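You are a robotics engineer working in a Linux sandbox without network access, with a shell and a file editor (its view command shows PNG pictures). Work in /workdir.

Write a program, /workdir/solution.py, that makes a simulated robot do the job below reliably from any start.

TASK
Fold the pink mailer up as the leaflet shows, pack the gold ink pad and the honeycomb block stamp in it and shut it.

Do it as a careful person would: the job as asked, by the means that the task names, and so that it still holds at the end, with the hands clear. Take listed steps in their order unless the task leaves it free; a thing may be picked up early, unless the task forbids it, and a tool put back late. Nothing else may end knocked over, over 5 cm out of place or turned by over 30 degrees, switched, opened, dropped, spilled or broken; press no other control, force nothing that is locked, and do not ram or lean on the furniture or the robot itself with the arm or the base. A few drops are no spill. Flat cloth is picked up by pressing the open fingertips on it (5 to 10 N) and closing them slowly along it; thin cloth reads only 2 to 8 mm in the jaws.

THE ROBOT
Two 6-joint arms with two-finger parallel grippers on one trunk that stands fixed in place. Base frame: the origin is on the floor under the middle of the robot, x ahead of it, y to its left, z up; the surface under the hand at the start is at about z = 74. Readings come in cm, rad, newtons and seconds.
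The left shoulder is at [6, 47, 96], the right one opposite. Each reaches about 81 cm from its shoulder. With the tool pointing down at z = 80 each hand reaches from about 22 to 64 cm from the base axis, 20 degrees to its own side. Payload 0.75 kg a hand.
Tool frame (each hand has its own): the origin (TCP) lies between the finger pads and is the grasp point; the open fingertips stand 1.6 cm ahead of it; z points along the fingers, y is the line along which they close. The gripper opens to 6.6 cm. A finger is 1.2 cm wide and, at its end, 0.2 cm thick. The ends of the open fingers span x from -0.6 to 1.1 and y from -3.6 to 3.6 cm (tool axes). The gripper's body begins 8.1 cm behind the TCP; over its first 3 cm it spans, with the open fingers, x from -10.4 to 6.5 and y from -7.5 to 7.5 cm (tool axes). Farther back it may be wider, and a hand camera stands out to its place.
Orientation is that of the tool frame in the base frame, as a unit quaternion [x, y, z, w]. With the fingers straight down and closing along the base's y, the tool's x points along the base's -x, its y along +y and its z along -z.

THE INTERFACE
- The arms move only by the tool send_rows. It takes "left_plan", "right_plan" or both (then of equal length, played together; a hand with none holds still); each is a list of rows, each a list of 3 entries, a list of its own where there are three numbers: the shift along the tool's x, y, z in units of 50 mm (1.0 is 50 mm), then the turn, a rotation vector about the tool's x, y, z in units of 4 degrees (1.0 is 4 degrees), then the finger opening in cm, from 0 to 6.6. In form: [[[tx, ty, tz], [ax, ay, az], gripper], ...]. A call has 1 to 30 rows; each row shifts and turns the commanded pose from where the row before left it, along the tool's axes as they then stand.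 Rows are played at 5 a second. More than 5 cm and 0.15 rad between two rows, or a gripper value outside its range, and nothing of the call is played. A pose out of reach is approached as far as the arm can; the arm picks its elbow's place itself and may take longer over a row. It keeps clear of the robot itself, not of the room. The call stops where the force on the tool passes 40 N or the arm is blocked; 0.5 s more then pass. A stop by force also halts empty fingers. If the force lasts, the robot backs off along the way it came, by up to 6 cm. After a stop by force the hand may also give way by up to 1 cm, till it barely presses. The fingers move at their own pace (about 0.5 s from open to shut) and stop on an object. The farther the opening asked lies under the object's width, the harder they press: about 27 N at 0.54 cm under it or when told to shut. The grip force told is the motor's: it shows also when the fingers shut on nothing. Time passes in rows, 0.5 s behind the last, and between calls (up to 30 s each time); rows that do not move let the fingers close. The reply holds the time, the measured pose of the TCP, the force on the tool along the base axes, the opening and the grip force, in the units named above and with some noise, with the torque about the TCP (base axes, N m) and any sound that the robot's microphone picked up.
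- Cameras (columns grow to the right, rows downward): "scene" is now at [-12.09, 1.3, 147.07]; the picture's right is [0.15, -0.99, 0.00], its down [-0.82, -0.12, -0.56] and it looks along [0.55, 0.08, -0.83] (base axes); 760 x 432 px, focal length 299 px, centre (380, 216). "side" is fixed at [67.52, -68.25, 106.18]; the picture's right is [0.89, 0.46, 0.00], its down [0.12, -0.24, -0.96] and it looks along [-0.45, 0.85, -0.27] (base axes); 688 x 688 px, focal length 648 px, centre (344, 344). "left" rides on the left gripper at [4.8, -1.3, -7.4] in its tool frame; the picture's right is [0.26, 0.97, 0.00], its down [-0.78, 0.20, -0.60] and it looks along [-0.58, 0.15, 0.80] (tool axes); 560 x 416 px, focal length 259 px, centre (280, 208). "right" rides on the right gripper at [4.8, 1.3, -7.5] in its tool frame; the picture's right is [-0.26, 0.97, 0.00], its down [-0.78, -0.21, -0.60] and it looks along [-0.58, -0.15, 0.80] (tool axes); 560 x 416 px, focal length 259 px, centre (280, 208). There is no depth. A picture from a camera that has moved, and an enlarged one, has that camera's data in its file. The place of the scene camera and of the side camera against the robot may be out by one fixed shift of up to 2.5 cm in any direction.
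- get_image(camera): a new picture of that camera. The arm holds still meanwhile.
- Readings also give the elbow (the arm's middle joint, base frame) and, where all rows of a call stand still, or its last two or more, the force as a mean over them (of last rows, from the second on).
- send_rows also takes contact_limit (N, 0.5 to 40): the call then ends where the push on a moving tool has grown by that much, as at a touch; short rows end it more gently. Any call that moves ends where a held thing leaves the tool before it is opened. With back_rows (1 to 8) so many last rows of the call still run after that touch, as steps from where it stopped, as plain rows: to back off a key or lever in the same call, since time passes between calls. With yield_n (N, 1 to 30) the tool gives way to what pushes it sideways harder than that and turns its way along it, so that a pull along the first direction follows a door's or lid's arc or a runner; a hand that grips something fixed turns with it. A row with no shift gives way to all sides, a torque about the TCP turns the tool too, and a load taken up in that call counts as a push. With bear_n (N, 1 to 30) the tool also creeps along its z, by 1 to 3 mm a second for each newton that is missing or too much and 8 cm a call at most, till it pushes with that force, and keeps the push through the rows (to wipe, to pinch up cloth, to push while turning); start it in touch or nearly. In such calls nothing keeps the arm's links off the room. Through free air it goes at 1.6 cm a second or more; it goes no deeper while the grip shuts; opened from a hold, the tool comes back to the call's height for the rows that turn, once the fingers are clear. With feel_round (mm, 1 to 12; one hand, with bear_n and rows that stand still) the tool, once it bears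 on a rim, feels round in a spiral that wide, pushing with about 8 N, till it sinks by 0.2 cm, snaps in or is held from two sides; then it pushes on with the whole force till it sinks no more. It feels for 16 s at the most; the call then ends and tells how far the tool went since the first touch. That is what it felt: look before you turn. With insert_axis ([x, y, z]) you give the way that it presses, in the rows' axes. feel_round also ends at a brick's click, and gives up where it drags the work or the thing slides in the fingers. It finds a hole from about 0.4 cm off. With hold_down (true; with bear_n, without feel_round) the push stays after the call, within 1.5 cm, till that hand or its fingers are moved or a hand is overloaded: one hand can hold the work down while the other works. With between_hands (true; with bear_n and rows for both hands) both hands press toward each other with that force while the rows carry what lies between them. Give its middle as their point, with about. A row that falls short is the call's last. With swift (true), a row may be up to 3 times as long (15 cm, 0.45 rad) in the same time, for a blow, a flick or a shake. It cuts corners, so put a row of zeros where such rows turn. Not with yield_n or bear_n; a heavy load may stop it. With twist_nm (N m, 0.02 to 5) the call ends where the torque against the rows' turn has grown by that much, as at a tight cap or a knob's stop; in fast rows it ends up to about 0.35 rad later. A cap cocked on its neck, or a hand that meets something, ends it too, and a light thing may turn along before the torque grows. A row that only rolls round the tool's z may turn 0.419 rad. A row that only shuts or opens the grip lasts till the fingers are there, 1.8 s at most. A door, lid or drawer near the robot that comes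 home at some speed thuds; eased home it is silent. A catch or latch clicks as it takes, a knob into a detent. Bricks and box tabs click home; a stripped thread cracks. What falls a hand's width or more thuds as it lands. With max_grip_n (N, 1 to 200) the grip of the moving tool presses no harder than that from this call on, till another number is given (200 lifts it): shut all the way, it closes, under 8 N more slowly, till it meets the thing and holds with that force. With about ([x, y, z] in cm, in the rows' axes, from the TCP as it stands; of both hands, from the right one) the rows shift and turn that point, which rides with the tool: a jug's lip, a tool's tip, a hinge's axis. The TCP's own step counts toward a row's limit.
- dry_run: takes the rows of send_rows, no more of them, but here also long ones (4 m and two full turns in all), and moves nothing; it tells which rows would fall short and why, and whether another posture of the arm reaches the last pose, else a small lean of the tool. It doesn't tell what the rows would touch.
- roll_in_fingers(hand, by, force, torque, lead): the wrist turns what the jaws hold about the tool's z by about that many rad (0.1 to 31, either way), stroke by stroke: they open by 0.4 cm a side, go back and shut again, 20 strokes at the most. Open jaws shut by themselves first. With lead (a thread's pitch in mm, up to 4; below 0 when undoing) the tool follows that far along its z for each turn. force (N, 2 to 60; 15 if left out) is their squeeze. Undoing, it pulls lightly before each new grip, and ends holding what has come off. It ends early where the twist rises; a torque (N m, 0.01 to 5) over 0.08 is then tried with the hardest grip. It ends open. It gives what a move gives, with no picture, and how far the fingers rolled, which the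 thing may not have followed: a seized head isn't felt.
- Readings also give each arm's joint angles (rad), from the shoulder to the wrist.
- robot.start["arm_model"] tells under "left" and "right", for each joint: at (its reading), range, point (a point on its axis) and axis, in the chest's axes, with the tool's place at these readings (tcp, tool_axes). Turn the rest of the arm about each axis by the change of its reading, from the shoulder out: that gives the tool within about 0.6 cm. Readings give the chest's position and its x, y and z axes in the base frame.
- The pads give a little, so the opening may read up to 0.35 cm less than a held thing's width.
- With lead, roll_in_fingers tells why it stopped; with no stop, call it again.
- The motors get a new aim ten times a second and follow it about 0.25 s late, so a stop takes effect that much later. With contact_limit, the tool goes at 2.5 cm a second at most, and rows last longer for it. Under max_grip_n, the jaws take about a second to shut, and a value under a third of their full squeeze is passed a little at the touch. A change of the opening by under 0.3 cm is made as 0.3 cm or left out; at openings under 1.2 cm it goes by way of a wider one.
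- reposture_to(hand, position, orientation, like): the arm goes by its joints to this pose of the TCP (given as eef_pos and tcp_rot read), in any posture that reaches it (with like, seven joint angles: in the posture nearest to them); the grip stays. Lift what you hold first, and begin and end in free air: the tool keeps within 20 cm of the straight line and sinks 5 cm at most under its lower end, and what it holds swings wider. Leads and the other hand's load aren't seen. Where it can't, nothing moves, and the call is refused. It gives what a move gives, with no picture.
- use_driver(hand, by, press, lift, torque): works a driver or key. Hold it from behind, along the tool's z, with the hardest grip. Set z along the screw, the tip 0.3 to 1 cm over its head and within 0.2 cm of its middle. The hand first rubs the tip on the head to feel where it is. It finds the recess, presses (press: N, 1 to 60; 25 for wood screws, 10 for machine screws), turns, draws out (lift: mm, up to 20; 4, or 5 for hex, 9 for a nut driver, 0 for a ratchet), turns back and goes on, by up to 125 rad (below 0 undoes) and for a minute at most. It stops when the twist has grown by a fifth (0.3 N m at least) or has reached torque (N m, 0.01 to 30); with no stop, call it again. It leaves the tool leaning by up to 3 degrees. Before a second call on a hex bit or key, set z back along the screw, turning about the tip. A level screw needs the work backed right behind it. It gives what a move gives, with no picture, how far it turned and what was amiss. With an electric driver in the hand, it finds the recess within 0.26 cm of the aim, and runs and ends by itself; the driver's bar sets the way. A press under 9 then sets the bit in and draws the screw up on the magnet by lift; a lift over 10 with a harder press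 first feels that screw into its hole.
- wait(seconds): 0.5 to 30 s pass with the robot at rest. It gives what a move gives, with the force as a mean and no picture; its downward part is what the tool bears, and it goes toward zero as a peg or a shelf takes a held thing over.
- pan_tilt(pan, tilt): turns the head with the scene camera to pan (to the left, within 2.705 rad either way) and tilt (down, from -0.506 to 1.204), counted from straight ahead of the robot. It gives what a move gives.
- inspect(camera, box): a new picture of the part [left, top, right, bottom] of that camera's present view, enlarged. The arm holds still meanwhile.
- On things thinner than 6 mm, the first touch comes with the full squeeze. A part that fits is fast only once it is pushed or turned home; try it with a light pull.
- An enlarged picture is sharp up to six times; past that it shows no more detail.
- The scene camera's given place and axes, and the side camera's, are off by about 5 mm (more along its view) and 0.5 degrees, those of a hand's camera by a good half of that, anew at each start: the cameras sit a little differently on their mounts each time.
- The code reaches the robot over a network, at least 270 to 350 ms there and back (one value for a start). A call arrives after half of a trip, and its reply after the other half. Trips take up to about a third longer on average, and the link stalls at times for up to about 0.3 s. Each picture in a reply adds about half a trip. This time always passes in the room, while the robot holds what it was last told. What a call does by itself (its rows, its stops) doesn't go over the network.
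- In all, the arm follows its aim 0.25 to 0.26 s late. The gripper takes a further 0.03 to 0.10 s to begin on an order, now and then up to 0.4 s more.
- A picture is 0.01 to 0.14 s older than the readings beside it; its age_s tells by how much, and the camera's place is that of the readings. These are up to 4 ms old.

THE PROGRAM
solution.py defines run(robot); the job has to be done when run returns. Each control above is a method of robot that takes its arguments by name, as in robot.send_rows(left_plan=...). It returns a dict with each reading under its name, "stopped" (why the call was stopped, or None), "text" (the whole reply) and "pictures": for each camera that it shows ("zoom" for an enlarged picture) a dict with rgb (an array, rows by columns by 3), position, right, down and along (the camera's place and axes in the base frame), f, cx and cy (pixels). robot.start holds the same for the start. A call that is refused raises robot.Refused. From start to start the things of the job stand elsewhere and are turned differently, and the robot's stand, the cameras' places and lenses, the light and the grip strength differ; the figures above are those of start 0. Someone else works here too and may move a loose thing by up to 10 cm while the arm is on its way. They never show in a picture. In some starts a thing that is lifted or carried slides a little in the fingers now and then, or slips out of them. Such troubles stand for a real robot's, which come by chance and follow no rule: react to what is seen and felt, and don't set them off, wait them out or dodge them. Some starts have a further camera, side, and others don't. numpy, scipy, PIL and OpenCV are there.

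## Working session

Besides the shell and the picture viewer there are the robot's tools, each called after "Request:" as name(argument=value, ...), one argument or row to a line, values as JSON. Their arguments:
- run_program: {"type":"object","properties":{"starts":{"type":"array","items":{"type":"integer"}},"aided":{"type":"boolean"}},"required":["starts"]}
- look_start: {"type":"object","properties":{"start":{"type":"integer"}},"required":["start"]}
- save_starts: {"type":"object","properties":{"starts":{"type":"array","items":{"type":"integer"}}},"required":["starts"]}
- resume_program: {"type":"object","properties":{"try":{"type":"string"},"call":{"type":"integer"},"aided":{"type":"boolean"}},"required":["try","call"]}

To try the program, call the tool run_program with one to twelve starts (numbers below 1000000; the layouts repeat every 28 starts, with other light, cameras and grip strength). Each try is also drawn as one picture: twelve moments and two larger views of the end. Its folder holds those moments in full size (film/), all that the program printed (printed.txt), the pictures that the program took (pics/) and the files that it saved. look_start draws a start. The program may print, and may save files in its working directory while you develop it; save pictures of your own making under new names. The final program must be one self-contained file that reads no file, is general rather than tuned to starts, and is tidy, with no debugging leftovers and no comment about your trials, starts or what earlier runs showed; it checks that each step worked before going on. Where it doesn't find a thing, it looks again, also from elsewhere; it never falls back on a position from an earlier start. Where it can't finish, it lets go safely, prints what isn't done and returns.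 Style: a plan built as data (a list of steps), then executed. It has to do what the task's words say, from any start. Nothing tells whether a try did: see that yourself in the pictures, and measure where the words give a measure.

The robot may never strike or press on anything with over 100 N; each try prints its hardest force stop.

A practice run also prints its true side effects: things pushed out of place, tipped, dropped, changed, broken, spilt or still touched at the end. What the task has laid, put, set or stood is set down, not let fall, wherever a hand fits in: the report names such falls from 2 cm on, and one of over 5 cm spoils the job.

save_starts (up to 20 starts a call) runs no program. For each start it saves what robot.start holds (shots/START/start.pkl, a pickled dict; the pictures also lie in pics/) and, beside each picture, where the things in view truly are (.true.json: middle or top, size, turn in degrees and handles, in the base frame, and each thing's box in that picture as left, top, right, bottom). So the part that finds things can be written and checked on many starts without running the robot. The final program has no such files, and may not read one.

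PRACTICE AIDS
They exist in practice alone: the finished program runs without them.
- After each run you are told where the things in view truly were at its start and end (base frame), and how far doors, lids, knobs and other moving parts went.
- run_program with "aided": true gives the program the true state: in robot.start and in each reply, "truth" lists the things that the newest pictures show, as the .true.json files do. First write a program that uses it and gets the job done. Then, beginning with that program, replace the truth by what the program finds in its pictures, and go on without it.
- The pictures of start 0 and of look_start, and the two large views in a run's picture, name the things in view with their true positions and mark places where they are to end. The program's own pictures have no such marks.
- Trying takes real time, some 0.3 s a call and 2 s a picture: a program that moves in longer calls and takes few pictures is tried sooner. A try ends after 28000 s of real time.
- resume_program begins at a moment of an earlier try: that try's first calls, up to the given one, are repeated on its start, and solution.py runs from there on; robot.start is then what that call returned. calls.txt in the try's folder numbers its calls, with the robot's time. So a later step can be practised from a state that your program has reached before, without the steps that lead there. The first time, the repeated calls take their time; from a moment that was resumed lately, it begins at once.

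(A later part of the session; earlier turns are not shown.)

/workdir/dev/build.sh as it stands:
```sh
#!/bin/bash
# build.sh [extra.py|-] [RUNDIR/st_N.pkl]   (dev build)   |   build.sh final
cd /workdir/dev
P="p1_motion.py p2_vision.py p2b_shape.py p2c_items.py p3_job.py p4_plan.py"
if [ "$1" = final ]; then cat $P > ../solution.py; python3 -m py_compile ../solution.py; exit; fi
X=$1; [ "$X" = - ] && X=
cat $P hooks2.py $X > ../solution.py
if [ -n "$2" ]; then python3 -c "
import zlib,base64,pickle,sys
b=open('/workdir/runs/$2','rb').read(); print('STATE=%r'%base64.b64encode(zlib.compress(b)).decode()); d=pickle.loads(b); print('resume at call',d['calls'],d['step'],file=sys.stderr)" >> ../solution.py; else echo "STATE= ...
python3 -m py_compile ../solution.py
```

Request:
resume_program(
  try="087_start5",
  call=514,
  aided=true,
)

```text
start 5: the program ran to its end; ended at 826 s after 57 calls; force stops 0; side effects: none; picture: runs/090_start5/film.png
truly, at the start (base frame, cm): pink mailer middle [29.3, 9.4, 74.1], turned -123.0 degrees; gold ink pad middle [36.3, 35.9, 74.9], turned -114.0 degrees; pink mailer inside top [29.7, 9.1, 74.3], turned -123.0 degrees; honeycomb block stamp middle [39.4, -25.8, 74.9], turned -63.0 degrees; pink mailer right back ear middle [30.3, -5.2, 74.1], turned to 0.0 degrees (shut 90.0, open 0.0); pink mailer right lid wing middle [38.5, -9.2, 74.1], turned to 0.0 degrees (shut 90.0, open 0.0); pink mailer back wall middle [36.8, 4.4, 74.1], turned to -0.0 degrees (shut 90.0, open 0.0); pink mailer lid middle [44.2, -0.4, 74.1], turned to -0.0 degrees (shut 90.0, open 0.0); pink mailer right outer wall middle [22.5, -1.0, 74.1], turned to -0.0 degrees (shut 90.0, open 0.0); pink mailer right wall top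 middle [20.7, -3.8, 74.1], turned to 0.0 degrees (shut 90.0, open 0.0); pink mailer right inner wall middle [18.8, -6.6, 74.1], turned to 0.0 degrees (shut 90.0, open 0.0); pink mailer tuck flap middle [51.2, -5.0, 74.1], turned to -0.0 degrees (shut 90.0, open 0.0); pink mailer left inner wall middle [39.8, 25.3, 74.1], turned to 0.0 degrees (shut 90.0, open 0.0); pink mailer left wall top middle [38.0, 22.5, 74.1], turned to 0.0 degrees (shut 90.0, open 0.0); pink mailer left front ear middle [28.3, 23.9, 74.1], turned to -0.0 degrees (shut 90.0, open 0.0); pink mailer left outer wall middle [36.1, 19.7, 74.1], turned to -0.0 degrees (shut 90.0, open 0.0)
truly, at the end (base frame, cm): pink mailer middle [39.2, 1.4, 74.1], turned -95.0 degrees; gold ink pad middle [36.3, 35.9, 74.9], turned -114.0 degrees; pink mailer inside top [39.6, 1.4, 74.3], turned -95.0 degrees; honeycomb block stamp middle [35.9, -36.7, 74.9], turned -105.0 degrees; pink mailer left inner wall middle [40.8, 20.4, 74.2], turned to -0.0 degrees (shut 90.0, open 0.0); pink mailer left wall top middle [40.6, 17.1, 74.2], turned to -0.0 degrees (shut 90.0, open 0.0); pink mailer left lid wing middle [46.7, 11.3, 86.1], turned to 0.1 degrees (shut 90.0, open 0.0); pink mailer right lid wing middle [45.0, -9.6, 86.1], turned to -1.5 degrees (shut 90.0, open 0.0); pink mailer left front ear middle [36.5, 11.5, 77.2], turned to 70.5 degrees (shut 90.0, open 0.0); pink mailer left outer wall middle [40.3, 13.7, 74.2], turned to 0.6 degrees (shut 90.0, open 0.0); pink mailer right wall top middle [38.5, -7.6, 80.3], turned to 80.4 degrees (shut 90.0, open 0.0); pink mailer left back ear middle [43.6, 10.9, 77.2], turned to 70.2 degrees (shut 90.0, open 0.0); pink mailer right front ear middle [35.1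, -7.3, 77.2], turned to 89.5 degrees (shut 90.0, open 0.0); pink mailer right outer wall middle [38.5, -7.9, 77.2], turned to 89.6 degrees (shut 90.0, open 0.0); pink mailer right inner wall middle [38.5, -7.2, 77.4], turned to 98.8 degrees (shut 90.0, open 0.0); pink mailer right back ear middle [41.9, -7.9, 77.2], turned to 89.5 degrees (shut 90.0, open 0.0)
truly, parts that move: pink mailer right back ear turns from 90 (shut) to 0 (open) degrees: 0 at the start, 0 to 90 on the way, 89.5 at the end; pink mailer right lid wing turns from 90 (shut) to 0 (open) degrees: 0 at the start, -1.5 to 0 on the way, -1.5 at the end; pink mailer back wall turns from 90 (shut) to 0 (open) degrees: -0 at the start, -0 to 88.9 on the way, 88.9 at the end; pink mailer lid turns from 90 (shut) to 0 (open) degrees: -0 at the start, -0.7 to 0.3 on the way, -0.5 at the end; pink mailer right outer wall turns from 90 (shut) to 0 (open) degrees: -0 at the start, -0 to 90.4 on the way, 89.6 at the end; pink mailer right wall top turns from 90 (shut) to 0 (open) degrees: 0 at the start, 0 to 98.5 on the way, 80.4 at the end; pink mailer right inner wall turns from 90 (shut) to 0 (open) degrees: 0 at the start, 0 to 110.1 on the way, 98.8 at the end; pink mailer tuck flap turns from 90 (shut) to 0 (open) degrees: -0 at the start, -0 to -0 on the way, -0 at the end
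ALL DONE | repeated: [] lid -0.5
```

```bash
cd /workdir/dev; ./s.sh 090_start5 514 600 | sed -n 7,40p; ./build.sh - ; python3 mock.py 1 2>&1 | tail -5
```

```text
527 draw_walls_upright | Rbe=75 B=84 Lfe=78 F=90 Rfe=84 | 39.2 1.2 74.1 -94 t0 l[-7.4 0.1 6.2] e[-0.1 0.9 0.9] F[-6 -7 23] w2.17
LOOK 528 q0.37 [39.1 1.2 -94] err [0.1 0.1 0.2] B=83 F=90 Rout=31 Rtop=0 Rin=0
530 level_walls | B=88 F=86 Rfe=75 | 39.2 1.2 74.2 -94 t0 l[-7.4 -0.3 6.1] e[-0.1 0.9 0.8] F[-2 1 15] w2.19
LOOK 531 q0.37 [39.1 1.2 -94] err [0.1 0.1 0.2] B=87 F=87 Rout=16 Rtop=0 Rin=0
535 curl_side | Rout=16 Rtop=2 | 39.3 1.2 74.1 -94 t0 r[21.8 -1.6 0.7] e[0.4 0.3 -0.1] F[9 -7 5] w2.45
537 curl_side | Rbe=89 Rwing=-2 Rout=84 Rtop=9 Rin=4 F=84 Rfe=89 | 39.2 1.2 74.2 -95 t0 r[10.4 -0.7 9.7] e[0.1 0.2 0.1] F[6 -4 2] w1.54
LOOK 538 q0.33 [39.1 1.3 -94] err [0.2 0.2 0.3] B=87 F=84 MIS Rbe 75/88 Rfe 75/88
540 level_walls | Lfe=76 F=89 | 39.2 1.2 74.2 -95 t0 l[-7.5 -0.2 5.9] e[-0.3 0.9 0.6] F[-4 -4 20] w1.69
LOOK 541 q0.34 [39.2 1.3 -94] err [0.2 0.2 0.4] B=87 F=90 MIS Rfe 75/89
543 level_walls | F=86 | 39.2 1.2 74.2 -95 t0 l[-7.5 -0.2 6.1] e[-0.3 1 0.8] F[-2 2 16] w2.01
LOOK 544 q0.36 [39.1 1.2 -94] err [0.2 0.1 0.3] B=87 F=87
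546 curl_side | Rout=90 Rtop=93 Rin=10 | 39.2 1.2 74.1 -95 t0 r[7.5 -0.3 4.6] e[0 0.4 0.2] F[6 -3 2] w6.59
548 press_tabs_home | Rtop=98 Rin=60 Lfe=78 Rfe=92 | 39.3 1.5 74.1 -94 t0 r[8.1 0.1 3.2] e[-0.1 0.8 0.5] F[-5 4 3] w2.03
550 pinch | Rtop=75 Rin=96 Rfe=90 | 39.3 1.5 74.1 -94 t0 r[8.6 0.1 3.2] e[0.3 0.7 0.1] F[-1 2 3] w1.29
552 pinch | Rtop=69 Rin=110 | 39.3 1.5 74.1 -94 t0 r[8.6 0.1 3.3] e[0.1 0.7 0.3] F[-4 4 2] w0.93
554 pinch | Rtop=78 Rin=102 | 39.3 1.4 74.1 -95 t0 r[8.8 0 3.2] e[0.1 0.6 0.2] F[5 -1 12] w0.84
![556] heard: click, click
556 pinch | Rtop=80 Rin=100 | 39.3 1.4 74.1 -95 t0 r[8.7 0 3.2] e[0 0.6 0.3] F[7 -3 12] w0.87
558 pinch | | 39.3 1.4 74.1 -95 t0 r[8.7 0 3.2] e[0 0.6 -0.1] F[-10 8 5] w0.84
560 let_go | | 39.3 1.4 74.2 -95 t0 r[9 -0.3 3.1] e[0.2 0.3 -0.1] F[2 -1 -1] w2.96
562 leave_side_wall | | 39.3 1.4 74.2 -95 t0 r[9.2 -0.4 12.4] e[0.3 0.3 -0.6] F[0 1 -4] w2.96
564 release_walls | Lfe=70 Lbe=70 | 39.2 1.4 74.1 -95 t0 l[-7.5 0.2 8.1] e[-0.2 0.2 -0.6] F[0 -2 -4] w3.42
LOOK 571 q0.43 [39.1 1.4 -94.3] err [0.2 0.1 0] Rout=90 Rtop=81 Rin=99 B=86 F=87

    ~~~~~~~~~^^^^^^^^^^^^^^^^^^^^^^^^^^^^^^^^^^^^^^^^^^^^^^^^^^^^^^^^^^^^^^^^^^^^^^^^^^^^^^^^^^^^^^^^^^^^^^^^
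  File "p3_job.py", line 289, in drag
    self.rig.move({arm: [arm.aim()._replace(position=np.r_[arm.pose()[0][:2], arm.aim().position[2]], push=-force * UP)]
                                                                                                            ^^^^^
NameError: name 'force' is not defined
```

```bash
cd /workdir/dev; sed -n 284,293p p3_job.py; sed -i 's/push=-force \* UP)\]/push=-6 * UP)]/' p3_job.py; ./build.sh - ; python3 mock.py 1 2>&1 | tail -5
```

```text
            path = [goal(step, tip, (start if turning else step).axes.T @ aim.axes, aim.opening) for step in steps]
            ways = [b.position - a.position for a, b in zip(path, path[1:])]
            paths[arm] = [step._replace(push=6 * (0.5 * way / max(np.linalg.norm(way), 1) - UP))
                          for step, way in zip(path + path[-1:], [0 * UP] + ways + ways[-1:])]
        self.rig.follow(paths, 5)
        self.rig.move({arm: [arm.aim()._replace(position=np.r_[arm.pose()[0][:2], arm.aim().position[2]], push=-force * UP)]
                       for arm in arms})
        self.frame = places[-1]

    def slide(self, place, hold):
2 (-2, 0, -5) []
3 (2, 2, -5) []
4 (-2, -2, 5) []
5 (0, 2, 5) []
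6 (0, -2, -5) []
```

Request:
run_program(
  starts=[12,13,0,3,14,15],
  aided=true,
)

```text
start 12: the program ran to its end; ended at 1607 s after 1164 calls; force stops 4, the hardest at 44 N; side effects: none; picture: runs/091_start12/film.png
truly, at the start (base frame, cm): pink mailer middle [29.6, -13.9, 74.1], turned -97.0 degrees; gold ink pad middle [37.4, 27.8, 74.9], turned -120.0 degrees; pink mailer inside top [30.0, -13.9, 74.3], turned -97.0 degrees; honeycomb block stamp middle [35.0, -39.7, 74.9], turned 128.0 degrees; pink mailer left wall top middle [31.5, 1.8, 74.1], turned to 0.0 degrees (shut 90.0, open 0.0); pink mailer left inner wall middle [31.9, 5.1, 74.1], turned to 0.0 degrees (shut 90.0, open 0.0); pink mailer left outer wall middle [31.1, -1.6, 74.1], turned to -0.0 degrees (shut 90.0, open 0.0); pink mailer left front ear middle [22.2, -1.3, 74.1], turned to -0.0 degrees (shut 90.0, open 0.0); pink mailer right lid wing middle [46.0, -26.4, 74.1], turned to 0.0 degrees (shut 90.0, open 0.0); pink mailer left back ear middle [39.7, -3.4, 74.1], turned to 0.0 degrees (shut 90.0, open 0.0); pink mailer right back ear middle [37.0, -26.5, 74.1], turned to 0.0 degrees (shut 90.0, open 0.0); pink mailer right inner wall middle [27.3, -32.9, 74.1], turned to 0.0 degrees (shut 90.0, open 0.0); pink mailer front wall middle [20.7, -12.8, 74.1], turned to 0.0 degrees (shut 90.0, open 0.0); pink mailer right wall top middle [27.7, -29.6, 74.1], turned to 0.0 degrees (shut 90.0, open 0.0); pink mailer right outer wall middle [28.1, -26.2, 74.1], turned to -0.0 degrees (shut 90.0, open 0.0); pink mailer back wall middle [38.5, -15.0, 74.1], turned to -0.0 degrees (shut 90.0, open 0.0)
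truly, at the end (base frame, cm): pink mailer middle [33.5, -3.5, 74.1], turned -86.0 degrees; gold ink pad middle [34.2, 0.1, 75.2], turned 95.0 degrees; pink mailer inside top [33.9, -3.4, 74.3], turned -86.0 degrees; honeycomb block stamp middle [34.3, -7.1, 75.2], turned -86.0 degrees; pink mailer right wall top middle [34.2, -12.4, 80.3], turned to 83.3 degrees (shut 90.0, open 0.0); pink mailer right front ear middle [30.9, -12.7, 77.1], turned to 89.5 degrees (shut 90.0, open 0.0); pink mailer right outer wall middle [34.2, -12.8, 77.2], turned to 89.6 degrees (shut 90.0, open 0.0); pink mailer right inner wall middle [34.1, -12.1, 77.3], turned to 95.9 degrees (shut 90.0, open 0.0); pink mailer right lid wing middle [34.1, -11.5, 77.8], turned to 92.9 degrees (shut 90.0, open 0.0); pink mailer right back ear middle [37.4, -12.2, 77.0], turned to 89.5 degrees (shut 90.0, open 0.0); napkin middle [58.1, 51.1, 76.7], its own corners [[47.9, 61.7, 78.5], [51.7, 48.0, 74.0], [67.2, 41.5, 74.8], [73.1, 49.6, 75.5]], 23% lying open; pink mailer left wall top middle [32.8, 5.5, 80.3], turned to 80.2 degrees (shut 90.0, open 0.0); pink mailer left outer wall middle [32.8, 5.9, 77.2], turned to 89.6 degrees (shut 90.0, open 0.0); pink mailer lid middle [33.5, -3.5, 80.0], turned to 91.1 degrees (shut 90.0, open 0.0); pink mailer left front ear middle [29.5, 5.3, 77.1], turned to 89.5 degrees (shut 90.0, open 0.0); pink mailer left inner wall middle [32.8, 5.2, 77.4], turned to 99.0 degrees (shut 90.0, open 0.0)
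truly, parts that move: pink mailer left wall top turns from 90 (shut) to 0 (open) degrees: 0 at the start, -0.1 to 98.4 on the way, 80.2 at the end; pink mailer left inner wall turns from 90 (shut) to 0 (open) degrees: 0 at the start, -1.6 to 108.2 on the way, 99 at the end; pink mailer left outer wall turns from 90 (shut) to 0 (open) degrees: -0 at the start, -0.2 to 90.4 on the way, 89.6 at the end; pink mailer left front ear turns from 90 (shut) to 0 (open) degrees: -0 at the start, -17 to 153.7 on the way, 89.5 at the end; pink mailer right lid wing turns from 90 (shut) to 0 (open) degrees: 0 at the start, -20.9 to 172 on the way, 92.9 at the end; pink mailer left back ear turns from 90 (shut) to 0 (open) degrees: 0 at the start, -0.1 to 159 on the way, 89.5 at the end; pink mailer right back ear turns from 90 (shut) to 0 (open) degrees: 0 at the start, -13.1 to 136.1 on the way, 89.5 at the end; pink mailer right inner wall turns from 90 (shut) to 0 (open) degrees: 0 at the start, -0.1 to 110.3 on the way, 95.9 at the end
ALL DONE | repeated: [['slide the mailer to x = 39', 3], ['slide the mailer to x = 41', 3], ['lift the front wall', 2], ['raise the right side', 2]] lid 91.1

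start 13: the program ran to its end; ended at 1479 s after 990 calls; force stops 0; side effects: none; picture: runs/091_start13/film.png
truly, at the start (base frame, cm): pink mailer middle [27.8, -10.3, 74.1], turned -111.0 degrees; gold ink pad middle [39.0, 27.4, 74.9], turned 149.0 degrees; pink mailer inside top [28.2, -10.4, 74.3], turned -111.0 degrees; honeycomb block stamp middle [36.1, -38.0, 74.9], turned -132.0 degrees; pink mailer right lid wing middle [40.8, -26.4, 74.1], turned to 0.0 degrees (shut 90.0, open 0.0); pink mailer right back ear middle [31.9, -24.3, 74.1], turned to 0.0 degrees (shut 90.0, open 0.0); pink mailer left outer wall middle [32.3, 1.3, 74.1], turned to -0.0 degrees (shut 90.0, open 0.0); pink mailer left wall top middle [33.5, 4.5, 74.1], turned to 0.0 degrees (shut 90.0, open 0.0); pink mailer left front ear middle [23.8, 3.7, 74.1], turned to -0.0 degrees (shut 90.0, open 0.0); pink mailer left inner wall middle [34.7, 7.6, 74.1], turned to 0.0 degrees (shut 90.0, open 0.0); pink mailer right inner wall middle [21.0, -28.1, 74.1], turned to 0.0 degrees (shut 90.0, open 0.0); pink mailer right wall top middle [22.2, -25.0, 74.1], turned to 0.0 degrees (shut 90.0, open 0.0); pink mailer right outer wall middle [23.4, -21.8, 74.1], turned to -0.0 degrees (shut 90.0, open 0.0); pink mailer left back ear middle [40.2, -2.6, 74.1], turned to 0.0 degrees (shut 90.0, open 0.0); pink mailer front wall middle [19.5, -7.1, 74.1], turned to 0.0 degrees (shut 90.0, open 0.0); pink mailer lid middle [44.4, -16.6, 74.1], turned to -0.0 degrees (shut 90.0, open 0.0)
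truly, at the end (base frame, cm): pink mailer middle [35.1, -3.9, 74.1], turned -86.0 degrees; gold ink pad middle [35.4, -0.2, 75.2], turned 95.0 degrees; pink mailer inside top [35.5, -3.9, 74.3], turned -86.0 degrees; honeycomb block stamp middle [35.9, -7.4, 75.2], turned -86.0 degrees; pink mailer right wall top middle [35.8, -12.9, 80.3], turned to 82.5 degrees (shut 90.0, open 0.0); pink mailer right front ear middle [32.5, -13.2, 77.1], turned to 89.5 degrees (shut 90.0, open 0.0); pink mailer right outer wall middle [35.8, -13.3, 77.2], turned to 89.6 degrees (shut 90.0, open 0.0); pink mailer right inner wall middle [35.8, -12.6, 77.3], turned to 96.8 degrees (shut 90.0, open 0.0); pink mailer right lid wing middle [35.7, -11.9, 77.8], turned to 95.5 degrees (shut 90.0, open 0.0); pink mailer right back ear middle [39.0, -12.7, 77.0], turned to 89.5 degrees (shut 90.0, open 0.0); napkin middle [58.1, 51.1, 76.7], its own corners [[47.9, 61.7, 78.5], [51.7, 48.0, 74.0], [67.2, 41.5, 74.8], [73.1, 49.6, 75.5]], 23% lying open; pink mailer left wall top middle [34.4, 5.0, 80.3], turned to 79.9 degrees (shut 90.0, open 0.0); pink mailer lid middle [35.1, -3.9, 80.0], turned to 91.1 degrees (shut 90.0, open 0.0); pink mailer left outer wall middle [34.4, 5.4, 77.2], turned to 89.6 degrees (shut 90.0, open 0.0); pink mailer front wall middle [29.2, -4.4, 77.2], turned to 89.1 degrees (shut 90.0, open 0.0); pink mailer left front ear middle [31.1, 4.8, 77.1], turned to 89.5 degrees (shut 90.0, open 0.0)
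truly, parts that move: pink mailer right lid wing turns from 90 (shut) to 0 (open) degrees: 0 at the start, -17.4 to 172 on the way, 95.5 at the end; pink mailer right back ear turns from 90 (shut) to 0 (open) degrees: 0 at the start, -9.8 to 142.7 on the way, 89.5 at the end; pink mailer left outer wall turns from 90 (shut) to 0 (open) degrees: -0 at the start, -0.1 to 90.4 on the way, 89.6 at the end; pink mailer left wall top turns from 90 (shut) to 0 (open) degrees: 0 at the start, -0.1 to 99.2 on the way, 79.9 at the end; pink mailer left front ear turns from 90 (shut) to 0 (open) degrees: -0 at the start, -19.1 to 156.9 on the way, 89.5 at the end; pink mailer left inner wall turns from 90 (shut) to 0 (open) degrees: 0 at the start, -1.6 to 109.1 on the way, 99.3 at the end; pink mailer right inner wall turns from 90 (shut) to 0 (open) degrees: 0 at the start, 0 to 104.1 on the way, 96.8 at the end; pink mailer right wall top turns from 90 (shut) to 0 (open) degrees: 0 at the start, 0 to 99 on the way, 82.5 at the end
ALL DONE | repeated: [['slide the mailer to x = 39', 2], ['slide the mailer to x = 41', 2]] lid 91.1

start 0: the program ran to its end; ended at 1460 s after 1025 calls; force stops 0; side effects: none; picture: runs/091_start0/film.png
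truly, at the start (base frame, cm): pink mailer middle [25.8, 13.6, 74.1], turned -64.0 degrees; gold ink pad middle [34.8, 40.5, 74.9], turned 41.0 degrees; pink mailer inside top [26.1, 13.8, 74.3], turned -64.0 degrees; honeycomb block stamp middle [31.3, -25.3, 74.9], turned 76.0 degrees; pink mailer right wall top middle [32.8, -0.5, 74.1], turned to 0.0 degrees (shut 90.0, open 0.0); pink mailer right inner wall middle [34.2, -3.5, 74.1], turned to 0.0 degrees (shut 90.0, open 0.0); pink mailer right outer wall middle [31.3, 2.5, 74.1], turned to -0.0 degrees (shut 90.0, open 0.0); pink mailer right front ear middle [23.0, -0.7, 74.1], turned to -0.0 degrees (shut 90.0, open 0.0); pink mailer right back ear middle [38.8, 7.1, 74.1], turned to 0.0 degrees (shut 90.0, open 0.0); pink mailer left lid wing middle [37.1, 30.9, 74.1], turned to 0.0 degrees (shut 90.0, open 0.0); pink mailer front wall middle [17.8, 9.7, 74.1], turned to 0.0 degrees (shut 90.0, open 0.0); pink mailer left back ear middle [28.5, 27.9, 74.1], turned to 0.0 degrees (shut 90.0, open 0.0); pink mailer back wall middle [33.8, 17.6, 74.1], turned to -0.0 degrees (shut 90.0, open 0.0); pink mailer right lid wing middle [46.4, 12.1, 74.1], turned to 0.0 degrees (shut 90.0, open 0.0); pink mailer tuck flap middle [49.2, 25.2, 74.1], turned to -0.0 degrees (shut 90.0, open 0.0); napkin middle [58.0, 61.1, 76.7], its own corners [[47.9, 71.7, 78.5], [51.7, 58.0, 74.0], [67.2, 51.6, 74.8], [73.1, 59.7, 75.5]], 23% lying open
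truly, at the end (base frame, cm): pink mailer middle [35.5, -3.1, 74.1], turned -89.0 degrees; gold ink pad middle [36.6, 0.3, 75.2], turned -90.0 degrees; pink mailer inside top [35.9, -3.1, 74.3], turned -89.0 degrees; honeycomb block stamp middle [35.5, -6.8, 75.2], turned 92.0 degrees; pink mailer right wall top middle [35.7, -12.1, 80.3], turned to 83.1 degrees (shut 90.0, open 0.0); pink mailer right front ear middle [32.4, -12.2, 77.1], turned to 89.5 degrees (shut 90.0, open 0.0); pink mailer right outer wall middle [35.7, -12.4, 77.2], turned to 89.6 degrees (shut 90.0, open 0.0); pink mailer right inner wall middle [35.7, -11.7, 77.3], turned to 96.2 degrees (shut 90.0, open 0.0); pink mailer right lid wing middle [35.7, -11.1, 77.8], turned to 94.1 degrees (shut 90.0, open 0.0); pink mailer right back ear middle [38.9, -12.0, 77.0], turned to 89.5 degrees (shut 90.0, open 0.0); pink mailer left wall top middle [35.2, 5.9, 80.3], turned to 80.5 degrees (shut 90.0, open 0.0); pink mailer left outer wall middle [35.2, 6.3, 77.2], turned to 89.6 degrees (shut 90.0, open 0.0); pink mailer left front ear middle [31.9, 5.8, 77.1], turned to 89.5 degrees (shut 90.0, open 0.0); pink mailer left inner wall middle [35.2, 5.5, 77.4], turned to 98.8 degrees (shut 90.0, open 0.0); pink mailer left back ear middle [38.4, 6.0, 77.0], turned to 89.5 degrees (shut 90.0, open 0.0); pink mailer left lid wing middle [35.3, 4.9, 77.8], turned to 95.6 degrees (shut 90.0, open 0.0)
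truly, parts that move: pink mailer right wall top turns from 90 (shut) to 0 (open) degrees: 0 at the start, 0 to 98.9 on the way, 83.1 at the end; pink mailer right inner wall turns from 90 (shut) to 0 (open) degrees: 0 at the start, -1.6 to 106 on the way, 96.2 at the end; pink mailer right outer wall turns from 90 (shut) to 0 (open) degrees: -0 at the start, -0 to 91.4 on the way, 89.6 at the end; pink mailer right front ear turns from 90 (shut) to 0 (open) degrees: -0 at the start, -18.5 to 147.2 on the way, 89.5 at the end; pink mailer right back ear turns from 90 (shut) to 0 (open) degrees: 0 at the start, -14.3 to 141.8 on the way, 89.5 at the end; pink mailer left lid wing turns from 90 (shut) to 0 (open) degrees: 0 at the start, -1.1 to 172 on the way, 95.6 at the end; pink mailer front wall turns from 90 (shut) to 0 (open) degrees: 0 at the start, 0 to 143.1 on the way, 89.2 at the end; pink mailer left back ear turns from 90 (shut) to 0 (open) degrees: 0 at the start, -0.1 to 164.6 on the way, 89.5 at the end
ALL DONE | repeated: [['move the honeycomb block stamp out of the way', 2], ['slide the mailer to x = 39', 2], ['fold the right wing', 2]] lid 91.1

start 3: the program ran to its end; ended at 1322 s after 950 calls; force stops 0; side effects: none; picture: runs/091_start3/film.png
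truly, at the start (base frame, cm): pink mailer middle [29.5, 0.7, 74.1], turned -120.0 degrees; gold ink pad middle [39.5, 32.0, 74.9], turned 152.0 degrees; pink mailer inside top [29.8, 0.5, 74.3], turned -120.0 degrees; honeycomb block stamp middle [36.8, -35.5, 74.9], turned -96.0 degrees; pink mailer right lid wing middle [39.8, -17.2, 74.1], turned to 0.0 degrees (shut 90.0, open 0.0); pink mailer right back ear middle [31.4, -13.8, 74.1], turned to 0.0 degrees (shut 90.0, open 0.0); pink mailer lid middle [44.9, -8.1, 74.1], turned to -0.0 degrees (shut 90.0, open 0.0); pink mailer left front ear middle [27.6, 15.2, 74.1], turned to -0.0 degrees (shut 90.0, open 0.0); pink mailer left outer wall middle [35.6, 11.5, 74.1], turned to -0.0 degrees (shut 90.0, open 0.0); pink mailer left wall top middle [37.3, 14.4, 74.1], turned to 0.0 degrees (shut 90.0, open 0.0); pink mailer back wall middle [37.3, -3.7, 74.1], turned to -0.0 degrees (shut 90.0, open 0.0); pink mailer left inner wall middle [39.0, 17.3, 74.1], turned to 0.0 degrees (shut 90.0, open 0.0); pink mailer tuck flap middle [52.2, -12.3, 74.1], turned to -0.0 degrees (shut 90.0, open 0.0); pink mailer right outer wall middle [23.3, -10.1, 74.1], turned to -0.0 degrees (shut 90.0, open 0.0); pink mailer right wall top middle [21.7, -13.0, 74.1], turned to 0.0 degrees (shut 90.0, open 0.0); pink mailer right inner wall middle [20.0, -15.9, 74.1], turned to 0.0 degrees (shut 90.0, open 0.0)
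truly, at the end (base frame, cm): pink mailer middle [33.7, -3.6, 74.1], turned -84.0 degrees; gold ink pad middle [33.9, -0.2, 75.2], turned 96.0 degrees; pink mailer inside top [34.1, -3.6, 74.3], turned -84.0 degrees; honeycomb block stamp middle [34.4, -7.0, 75.2], turned -84.0 degrees; pink mailer right wall top middle [34.6, -12.6, 80.3], turned to 81.0 degrees (shut 90.0, open 0.0); pink mailer right front ear middle [31.3, -12.9, 77.1], turned to 89.5 degrees (shut 90.0, open 0.0); pink mailer right outer wall middle [34.6, -12.9, 77.2], turned to 89.6 degrees (shut 90.0, open 0.0); pink mailer right inner wall middle [34.5, -12.2, 77.4], turned to 98.3 degrees (shut 90.0, open 0.0); pink mailer right lid wing middle [34.5, -11.6, 77.8], turned to 95.3 degrees (shut 90.0, open 0.0); pink mailer right back ear middle [37.8, -12.3, 77.0], turned to 89.5 degrees (shut 90.0, open 0.0); pink mailer left wall top middle [32.8, 5.3, 80.3], turned to 81.0 degrees (shut 90.0, open 0.0); pink mailer left outer wall middle [32.8, 5.7, 77.2], turned to 89.6 degrees (shut 90.0, open 0.0); napkin middle [58.0, 56.1, 76.7], its own corners [[47.9, 66.7, 78.5], [51.7, 53.0, 74.0], [67.2, 46.6, 74.8], [73.1, 54.7, 75.5]], 23% lying open; pink mailer left front ear middle [29.5, 5.0, 77.1], turned to 89.5 degrees (shut 90.0, open 0.0); pink mailer left inner wall middle [32.9, 5.0, 77.4], turned to 98.2 degrees (shut 90.0, open 0.0); pink mailer left back ear middle [36.0, 5.6, 77.0], turned to 89.5 degrees (shut 90.0, open 0.0)
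truly, parts that move: pink mailer right lid wing turns from 90 (shut) to 0 (open) degrees: 0 at the start, -27.2 to 172 on the way, 95.3 at the end; pink mailer right back ear turns from 90 (shut) to 0 (open) degrees: 0 at the start, -12.5 to 140.6 on the way, 89.5 at the end; pink mailer lid turns from 90 (shut) to 0 (open) degrees: -0 at the start, -9.1 to 91.1 on the way, 91.1 at the end; pink mailer left front ear turns from 90 (shut) to 0 (open) degrees: -0 at the start, -18.3 to 152.6 on the way, 89.5 at the end; pink mailer left outer wall turns from 90 (shut) to 0 (open) degrees: -0 at the start, -0.1 to 90.4 on the way, 89.6 at the end; pink mailer left wall top turns from 90 (shut) to 0 (open) degrees: 0 at the start, 0 to 98.7 on the way, 81 at the end; pink mailer back wall turns from 90 (shut) to 0 (open) degrees: -0 at the start, -0 to 133.9 on the way, 91.2 at the end; pink mailer left inner wall turns from 90 (shut) to 0 (open) degrees: 0 at the start, -1.6 to 109.9 on the way, 98.2 at the end
ALL DONE | repeated: [['slide the mailer to x = 27', 3]] lid 91.1

start 14: the program ran to its end; ended at 1430 s after 966 calls; force stops 0; side effects: none; picture: runs/091_start14/film.png
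truly, at the start (base frame, cm): pink mailer middle [33.6, -3.1, 74.1], turned -103.0 degrees; gold ink pad middle [39.5, 29.9, 74.9], turned 158.0 degrees; pink mailer inside top [33.9, -3.2, 74.3], turned -103.0 degrees; honeycomb block stamp middle [45.9, -37.0, 74.9], turned 93.0 degrees; pink mailer left outer wall middle [36.4, 9.0, 74.1], turned to -0.0 degrees (shut 90.0, open 0.0); pink mailer left wall top middle [37.2, 12.3, 74.1], turned to 0.0 degrees (shut 90.0, open 0.0); pink mailer left front ear middle [27.6, 10.2, 74.1], turned to -0.0 degrees (shut 90.0, open 0.0); pink mailer left inner wall middle [37.9, 15.5, 74.1], turned to 0.0 degrees (shut 90.0, open 0.0); pink mailer left back ear middle [44.8, 6.2, 74.1], turned to 0.0 degrees (shut 90.0, open 0.0); pink mailer front wall middle [24.9, -1.0, 74.1], turned to 0.0 degrees (shut 90.0, open 0.0); pink mailer back wall middle [42.3, -5.1, 74.1], turned to -0.0 degrees (shut 90.0, open 0.0); pink mailer left lid wing middle [53.3, 3.0, 74.1], turned to 0.0 degrees (shut 90.0, open 0.0); pink mailer right wall top middle [30.0, -18.4, 74.1], turned to 0.0 degrees (shut 90.0, open 0.0); pink mailer right outer wall middle [30.7, -15.2, 74.1], turned to -0.0 degrees (shut 90.0, open 0.0); pink mailer right inner wall middle [29.2, -21.7, 74.1], turned to 0.0 degrees (shut 90.0, open 0.0); pink mailer right back ear middle [39.5, -16.4, 74.1], turned to 0.0 degrees (shut 90.0, open 0.0)
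truly, at the end (base frame, cm): pink mailer middle [34.1, -3.8, 74.1], turned -86.0 degrees; gold ink pad middle [34.7, -0.2, 75.2], turned 94.0 degrees; pink mailer inside top [34.5, -3.8, 74.3], turned -86.0 degrees; honeycomb block stamp middle [34.0, -7.4, 75.2], turned 94.0 degrees; pink mailer right wall top middle [34.8, -12.8, 80.3], turned to 82.8 degrees (shut 90.0, open 0.0); pink mailer right front ear middle [31.5, -13.1, 77.1], turned to 89.5 degrees (shut 90.0, open 0.0); pink mailer right outer wall middle [34.8, -13.1, 77.2], turned to 89.6 degrees (shut 90.0, open 0.0); pink mailer right inner wall middle [34.7, -12.4, 77.3], turned to 96.5 degrees (shut 90.0, open 0.0); pink mailer right lid wing middle [34.7, -11.8, 77.8], turned to 95.5 degrees (shut 90.0, open 0.0); pink mailer right back ear middle [38.0, -12.6, 77.0], turned to 89.5 degrees (shut 90.0, open 0.0); pink mailer left wall top middle [33.4, 5.2, 80.3], turned to 81.0 degrees (shut 90.0, open 0.0); pink mailer left outer wall middle [33.4, 5.5, 77.2], turned to 89.6 degrees (shut 90.0, open 0.0); pink mailer lid middle [34.1, -3.8, 80.0], turned to 91.0 degrees (shut 90.0, open 0.0); pink mailer left front ear middle [30.1, 4.9, 77.1], turned to 89.5 degrees (shut 90.0, open 0.0); pink mailer left inner wall middle [33.4, 4.8, 77.4], turned to 98.2 degrees (shut 90.0, open 0.0); pink mailer left back ear middle [36.6, 5.4, 77.0], turned to 89.5 degrees (shut 90.0, open 0.0)
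truly, parts that move: pink mailer left outer wall turns from 90 (shut) to 0 (open) degrees: -0 at the start, -0.2 to 90.4 on the way, 89.6 at the end; pink mailer left wall top turns from 90 (shut) to 0 (open) degrees: 0 at the start, 0 to 99 on the way, 81 at the end; pink mailer left front ear turns from 90 (shut) to 0 (open) degrees: -0 at the start, -17.5 to 153.2 on the way, 89.5 at the end; pink mailer left inner wall turns from 90 (shut) to 0 (open) degrees: 0 at the start, -1.6 to 110.8 on the way, 98.2 at the end; pink mailer left back ear turns from 90 (shut) to 0 (open) degrees: 0 at the start, -0.1 to 160.8 on the way, 89.5 at the end; pink mailer front wall turns from 90 (shut) to 0 (open) degrees: 0 at the start, 0 to 143.3 on the way, 89.1 at the end; pink mailer back wall turns from 90 (shut) to 0 (open) degrees: -0 at the start, -0 to 131.2 on the way, 91.3 at the end; pink mailer left lid wing turns from 90 (shut) to 0 (open) degrees: 0 at the start, -0.9 to 172 on the way, 95.8 at the end
ALL DONE | repeated: [['slide the mailer to x = 39', 3], ['slide the mailer to x = 41', 2]] lid 91.0

start 15: the program ran to its end; ended at 1383 s after 996 calls; force stops 0; side effects: none; picture: runs/091_start15/film.png
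truly, at the start (base frame, cm): pink mailer middle [25.2, 0.5, 74.1], turned -110.0 degrees; gold ink pad middle [34.7, 33.4, 74.9], turned 26.0 degrees; pink mailer inside top [25.6, 0.4, 74.3], turned -110.0 degrees; honeycomb block stamp middle [32.4, -31.8, 74.9], turned -141.0 degrees; pink mailer right lid wing middle [38.5, -15.3, 74.1], turned to 0.0 degrees (shut 90.0, open 0.0); pink mailer right back ear middle [29.6, -13.4, 74.1], turned to 0.0 degrees (shut 90.0, open 0.0); pink mailer lid middle [41.9, -5.4, 74.1], turned to -0.0 degrees (shut 90.0, open 0.0); pink mailer tuck flap middle [49.9, -8.3, 74.1], turned to -0.0 degrees (shut 90.0, open 0.0); pink mailer back wall middle [33.7, -2.5, 74.1], turned to -0.0 degrees (shut 90.0, open 0.0); pink mailer left wall top middle [30.5, 15.4, 74.1], turned to 0.0 degrees (shut 90.0, open 0.0); pink mailer left inner wall middle [31.6, 18.5, 74.1], turned to 0.0 degrees (shut 90.0, open 0.0); pink mailer left outer wall middle [29.4, 12.2, 74.1], turned to -0.0 degrees (shut 90.0, open 0.0); pink mailer right wall top middle [19.9, -14.4, 74.1], turned to 0.0 degrees (shut 90.0, open 0.0); pink mailer right outer wall middle [21.1, -11.2, 74.1], turned to -0.0 degrees (shut 90.0, open 0.0); pink mailer right inner wall middle [18.8, -17.5, 74.1], turned to 0.0 degrees (shut 90.0, open 0.0); pink mailer left back ear middle [37.4, 8.5, 74.1], turned to 0.0 degrees (shut 90.0, open 0.0)
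truly, at the end (base frame, cm): pink mailer middle [31.8, -3.7, 74.1], turned -85.0 degrees; gold ink pad middle [31.2, 0.0, 75.2], turned -84.0 degrees; pink mailer inside top [32.2, -3.6, 74.3], turned -85.0 degrees; honeycomb block stamp middle [32.1, -7.2, 75.2], turned -83.0 degrees; pink mailer right wall top middle [32.6, -12.7, 80.3], turned to 82.0 degrees (shut 90.0, open 0.0); pink mailer right front ear middle [29.3, -13.0, 77.1], turned to 89.5 degrees (shut 90.0, open 0.0); pink mailer right outer wall middle [32.6, -13.0, 77.2], turned to 89.6 degrees (shut 90.0, open 0.0); pink mailer right inner wall middle [32.6, -12.3, 77.3], turned to 97.2 degrees (shut 90.0, open 0.0); pink mailer right lid wing middle [32.5, -11.6, 77.8], turned to 95.2 degrees (shut 90.0, open 0.0); pink mailer right back ear middle [35.8, -12.4, 77.0], turned to 89.5 degrees (shut 90.0, open 0.0); pink mailer left wall top middle [30.9, 5.3, 80.3], turned to 80.1 degrees (shut 90.0, open 0.0); pink mailer left outer wall middle [30.9, 5.6, 77.2], turned to 89.6 degrees (shut 90.0, open 0.0); pink mailer left back ear middle [34.1, 5.6, 77.0], turned to 89.5 degrees (shut 90.0, open 0.0); pink mailer left inner wall middle [31.0, 4.9, 77.4], turned to 99.1 degrees (shut 90.0, open 0.0); pink mailer left front ear middle [27.6, 5.0, 77.1], turned to 89.5 degrees (shut 90.0, open 0.0); pink mailer lid middle [31.8, -3.7, 80.0], turned to 91.1 degrees (shut 90.0, open 0.0)
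truly, parts that move: pink mailer right lid wing turns from 90 (shut) to 0 (open) degrees: 0 at the start, -21.1 to 172 on the way, 95.2 at the end; pink mailer right back ear turns from 90 (shut) to 0 (open) degrees: 0 at the start, -13.3 to 139.5 on the way, 89.5 at the end; pink mailer lid turns from 90 (shut) to 0 (open) degrees: -0 at the start, -4.7 to 91.1 on the way, 91.1 at the end; pink mailer tuck flap turns from 90 (shut) to 0 (open) degrees: -0 at the start, -0 to 125.8 on the way, 88.5 at the end; pink mailer back wall turns from 90 (shut) to 0 (open) degrees: -0 at the start, -0 to 131.4 on the way, 91.2 at the end; pink mailer left wall top turns from 90 (shut) to 0 (open) degrees: 0 at the start, 0 to 98.7 on the way, 80.1 at the end; pink mailer left inner wall turns from 90 (shut) to 0 (open) degrees: 0 at the start, 0 to 109.5 on the way, 99.1 at the end; pink mailer left outer wall turns from 90 (shut) to 0 (open) degrees: -0 at the start, -0 to 90.4 on the way, 89.6 at the end
ALL DONE | repeated: [['slide the mailer to x = 27', 2], ['slide the mailer to x = 39', 2], ['slide the mailer to x = 41', 2]] lid 91.1
```

```bash
cd /workdir/dev; mkdir -p bak091; cp p1_motion.py p2*.py p3_job.py p4_plan.py bak091/; ./s.sh 091_start12; echo; ./s.sh 091_start0 | cut -c1-2500; grep -h "slide" -A0 /dev/null; for s in 13 3 14 15; do ./s.sh 091_start$s | tr '|' '\n' | grep -E "slide|NOT|ERR|!" | tr '\n' '|' | cut -c1-1100; echo; done
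```

```text
0 calibrate arms and cameras | 94 move pad | 135 move stamp | 174 slide 27 [27.6 -0.5 -91.1] | 202 lift back wall B=38 Rbe=15 | 280 slide 39 [36.8 -0.5 -92.5] NOT | 306 slide 39 [38 -0.6 -92.1] NOT | 327 slide 39 [38.3 -0.6 -91.1] NOT | 348 crease back wall B=62 Rbe=0 | 369 slide 41 [40.2 -0.2 -95] NOT | 393 slide 41 [40.6 -0.3 -91.6] NOT | 414 slide 41 [40.6 -0.3 -90.4] | 435 lift front wall F=0 Rfe=21 [481] stopped in row 8 (right hand): the force on the tool passed its limit a [485] stopped in row 5 (right hand): the force on the tool passed its limit a [487] stopped in row 3 (right hand): the force on the tool passed its limit a [489] stopped in row 2 (right hand): the force on the tool passed its limit a !stopped in row 2 (right hand): the force on the tool passed its limit at 40 N (the reading NOT | 498 lift front wall F=46 Rfe=21 | 519 crease front wall F=76 Rfe=0 | 540 fold right back ear in Rbe=70 | 559 fold right front ear in Rfe=72 | 578 fold left back ear in Lbe=73 | 597 fold left front ear in Lfe=78 | 616 stand long walls up B=63 F=76 | 639 raise right side Rout=0 !the side flap stays flat NOT | 699 raise right side Rout=45 Rtop=7 | 733 roll right side Rout=90 Rtop=81 Rin=99 B=87 F=90 MIS Rbe 70/89 Rfe 73/89 [769] heard: click, click | 784 fold left ears further in Lfe=87 Lbe=85 MIS Rbe 70/89 Rfe 73/89 | 807 raise left side Lout=45 Ltop=10 MIS Rbe 70/89 Rfe 73/89 | 856 roll left side Lout=90 Ltop=81 Lin=99 B=88 F=88 MIS Rbe 70/89 Rfe 73/89 [882] heard: click, click | 897 pack pad MIS Rbe 70/89 Rfe 73/89 | 943 pack stamp MIS Rbe 70/89 Rfe 73/89 | 989 slide 34 [34 -3.1 -89.1] MIS Rbe 70/89 Rfe 73/89 | 1010 fold tuck flap tuck=54 MIS Rbe 70/89 Rfe 73/89 | 1037 fold right wing Rwing=93 MIS Rbe 70/89 Rfe 73/89 | 1074 fold left wing Lwing=93 MIS Rbe 70/89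 Rfe 73/89 | 1111 shut lid [33.4 -3.8 -86.1] MIS Rbe 70/89 Rfe 73/89 side lid 86 true 91.1 [0.2 0.2 -0.9] [6, 6, 8, -7, -15, -33, -32, -37, -41

0 calibrate arms and cameras | 94 move pad | 100 move stamp [121] right hand out of reach, approached as far as the arm can: row 3 (row 3 [126] stopped in row 9 (right hand): the held thing left the tool; the comman !stopped in row 9 (right hand): the held thing left the tool; the commanded pose is now the NOT | 133 move stamp | 172 slide 27 [27.5 0.4 -86.7] | 200 lift back wall B=40 Rbe=21 | 257 slide 39 [37.9 0 -84] NOT | 282 slide 39 [38.5 0 -84.4] | 303 crease back wall B=62 Rbe=0 MIS Rwing 0/-13 | 324 slide 41 [40.3 -0.2 -88.1] MIS Rwing 0/-13 | 345 lift front wall F=48 Rfe=24 MIS Rwing 0/-13 | 400 crease front wall F=76 Rfe=0 MIS Rwing 0/-13 | 421 fold right back ear in Rbe=73 MIS Rwing 0/-13 | 440 fold right front ear in Rfe=78 MIS Rwing 0/-13 | 459 fold left back ear in Lbe=76 MIS Rwing 0/-13 | 478 fold left front ear in Lfe=79 MIS Rwing 0/-13 | 497 stand long walls up B=61 F=76 MIS Rwing 0/-13 | 520 raise right side Rout=45 Rtop=12 MIS Rwing 0/-13 | 569 roll right side Rout=90 Rtop=81 Rin=99 B=87 F=87 MIS Rfe 73/89 Rwing 0/-13 [602] heard: click, click | 617 fold left ears further in Lfe=87 Lbe=88 MIS Rfe 73/89 Rwing 0/-13 | 640 raise left side Lout=45 Ltop=12 MIS Rfe 73/89 Rwing 0/-13 | 678 roll left side Lout=90 Ltop=81 Lin=99 B=88 F=90 MIS Rfe 73/89 Rwing 0/-13 [702] heard: click, click | 717 pack pad MIS Rfe 73/89 Rwing 0/-13 | 765 pack stamp MIS Rfe 73/89 Rwing 0/-13 | 811 slide 34 [33.9 -3 -88.1] MIS Rfe 73/89 Rwing 0/-13 | 834 fold tuck flap tuck=51 MIS Rfe 73/89 Rwing 0/-13 | 861 fold right wing Rwing=0 MIS Rfe 73/89 NOT | 898 fold right wing Rwing=96 MIS Rfe 73/89 | 935 fold left wing Lwing=96 MIS Rfe 73/89 | 972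 shut lid [34.9 -3.3 -88.5] MIS Rfe 73/89 side lid 90 true 91.1 [-0.1 0 0.3] [18, 13, 0, -7, -10, -26, -30, -34, -
 139 slide 27 [27.4 -0.4 -93.2] | 220 slide 39 [36.5 -0.6 -89.1] NOT | 246 slide 39 [38.5 -0.3 -88.6] | 288 slide 41 [40.5 -0.2 -91.4] NOT | 309 slide 41 [40.5 0 -89.7] | 811 slide 34 [34.1 -3.3 -86.4] MIS Rbe 76/89 |

 135 slide 27 [26.6 1.4 -99.8] NOT | 160 slide 27 [26.6 0.8 -94.8] NOT | 180 slide 27 [26.9 0.4 -92.6] | 236 slide 39 [37.8 -0.3 -85.2] | 286 slide 41 [40.4 -0.1 -87.5] | 773 slide 34 [34.1 -3.4 -87.9] |

 135 slide 27 [27.9 -0.3 -91.7] | 210 slide 39 [36.5 -0.5 -90.4] NOT | 236 slide 39 [38 -0.5 -90] NOT | 257 slide 39 [38.5 -0.3 -90.3] | 299 slide 41 [40.5 -0.1 -91.3] NOT | 320 slide 41 [40.8 -0.1 -89.7] | 474 stand long walls up B=59 F=76 NOT | 787 slide 34 [34.1 -3.4 -86.8] MIS Rbe 73/89 |

 168 slide 27 [26.8 0.5 -94.1] NOT | 190 slide 27 [27 0.3 -90.5] | 261 slide 39 [36.7 -0.2 -87.9] NOT | 286 slide 39 [38.4 -0.4 -87.4] | 328 slide 41 [40.3 -0.2 -90.5] NOT | 349 slide 41 [40.5 -0.3 -89.8] | 819 slide 34 [34 -3.5 -87.5] MIS Rbe 76/89 Rfe 73/89 |
```

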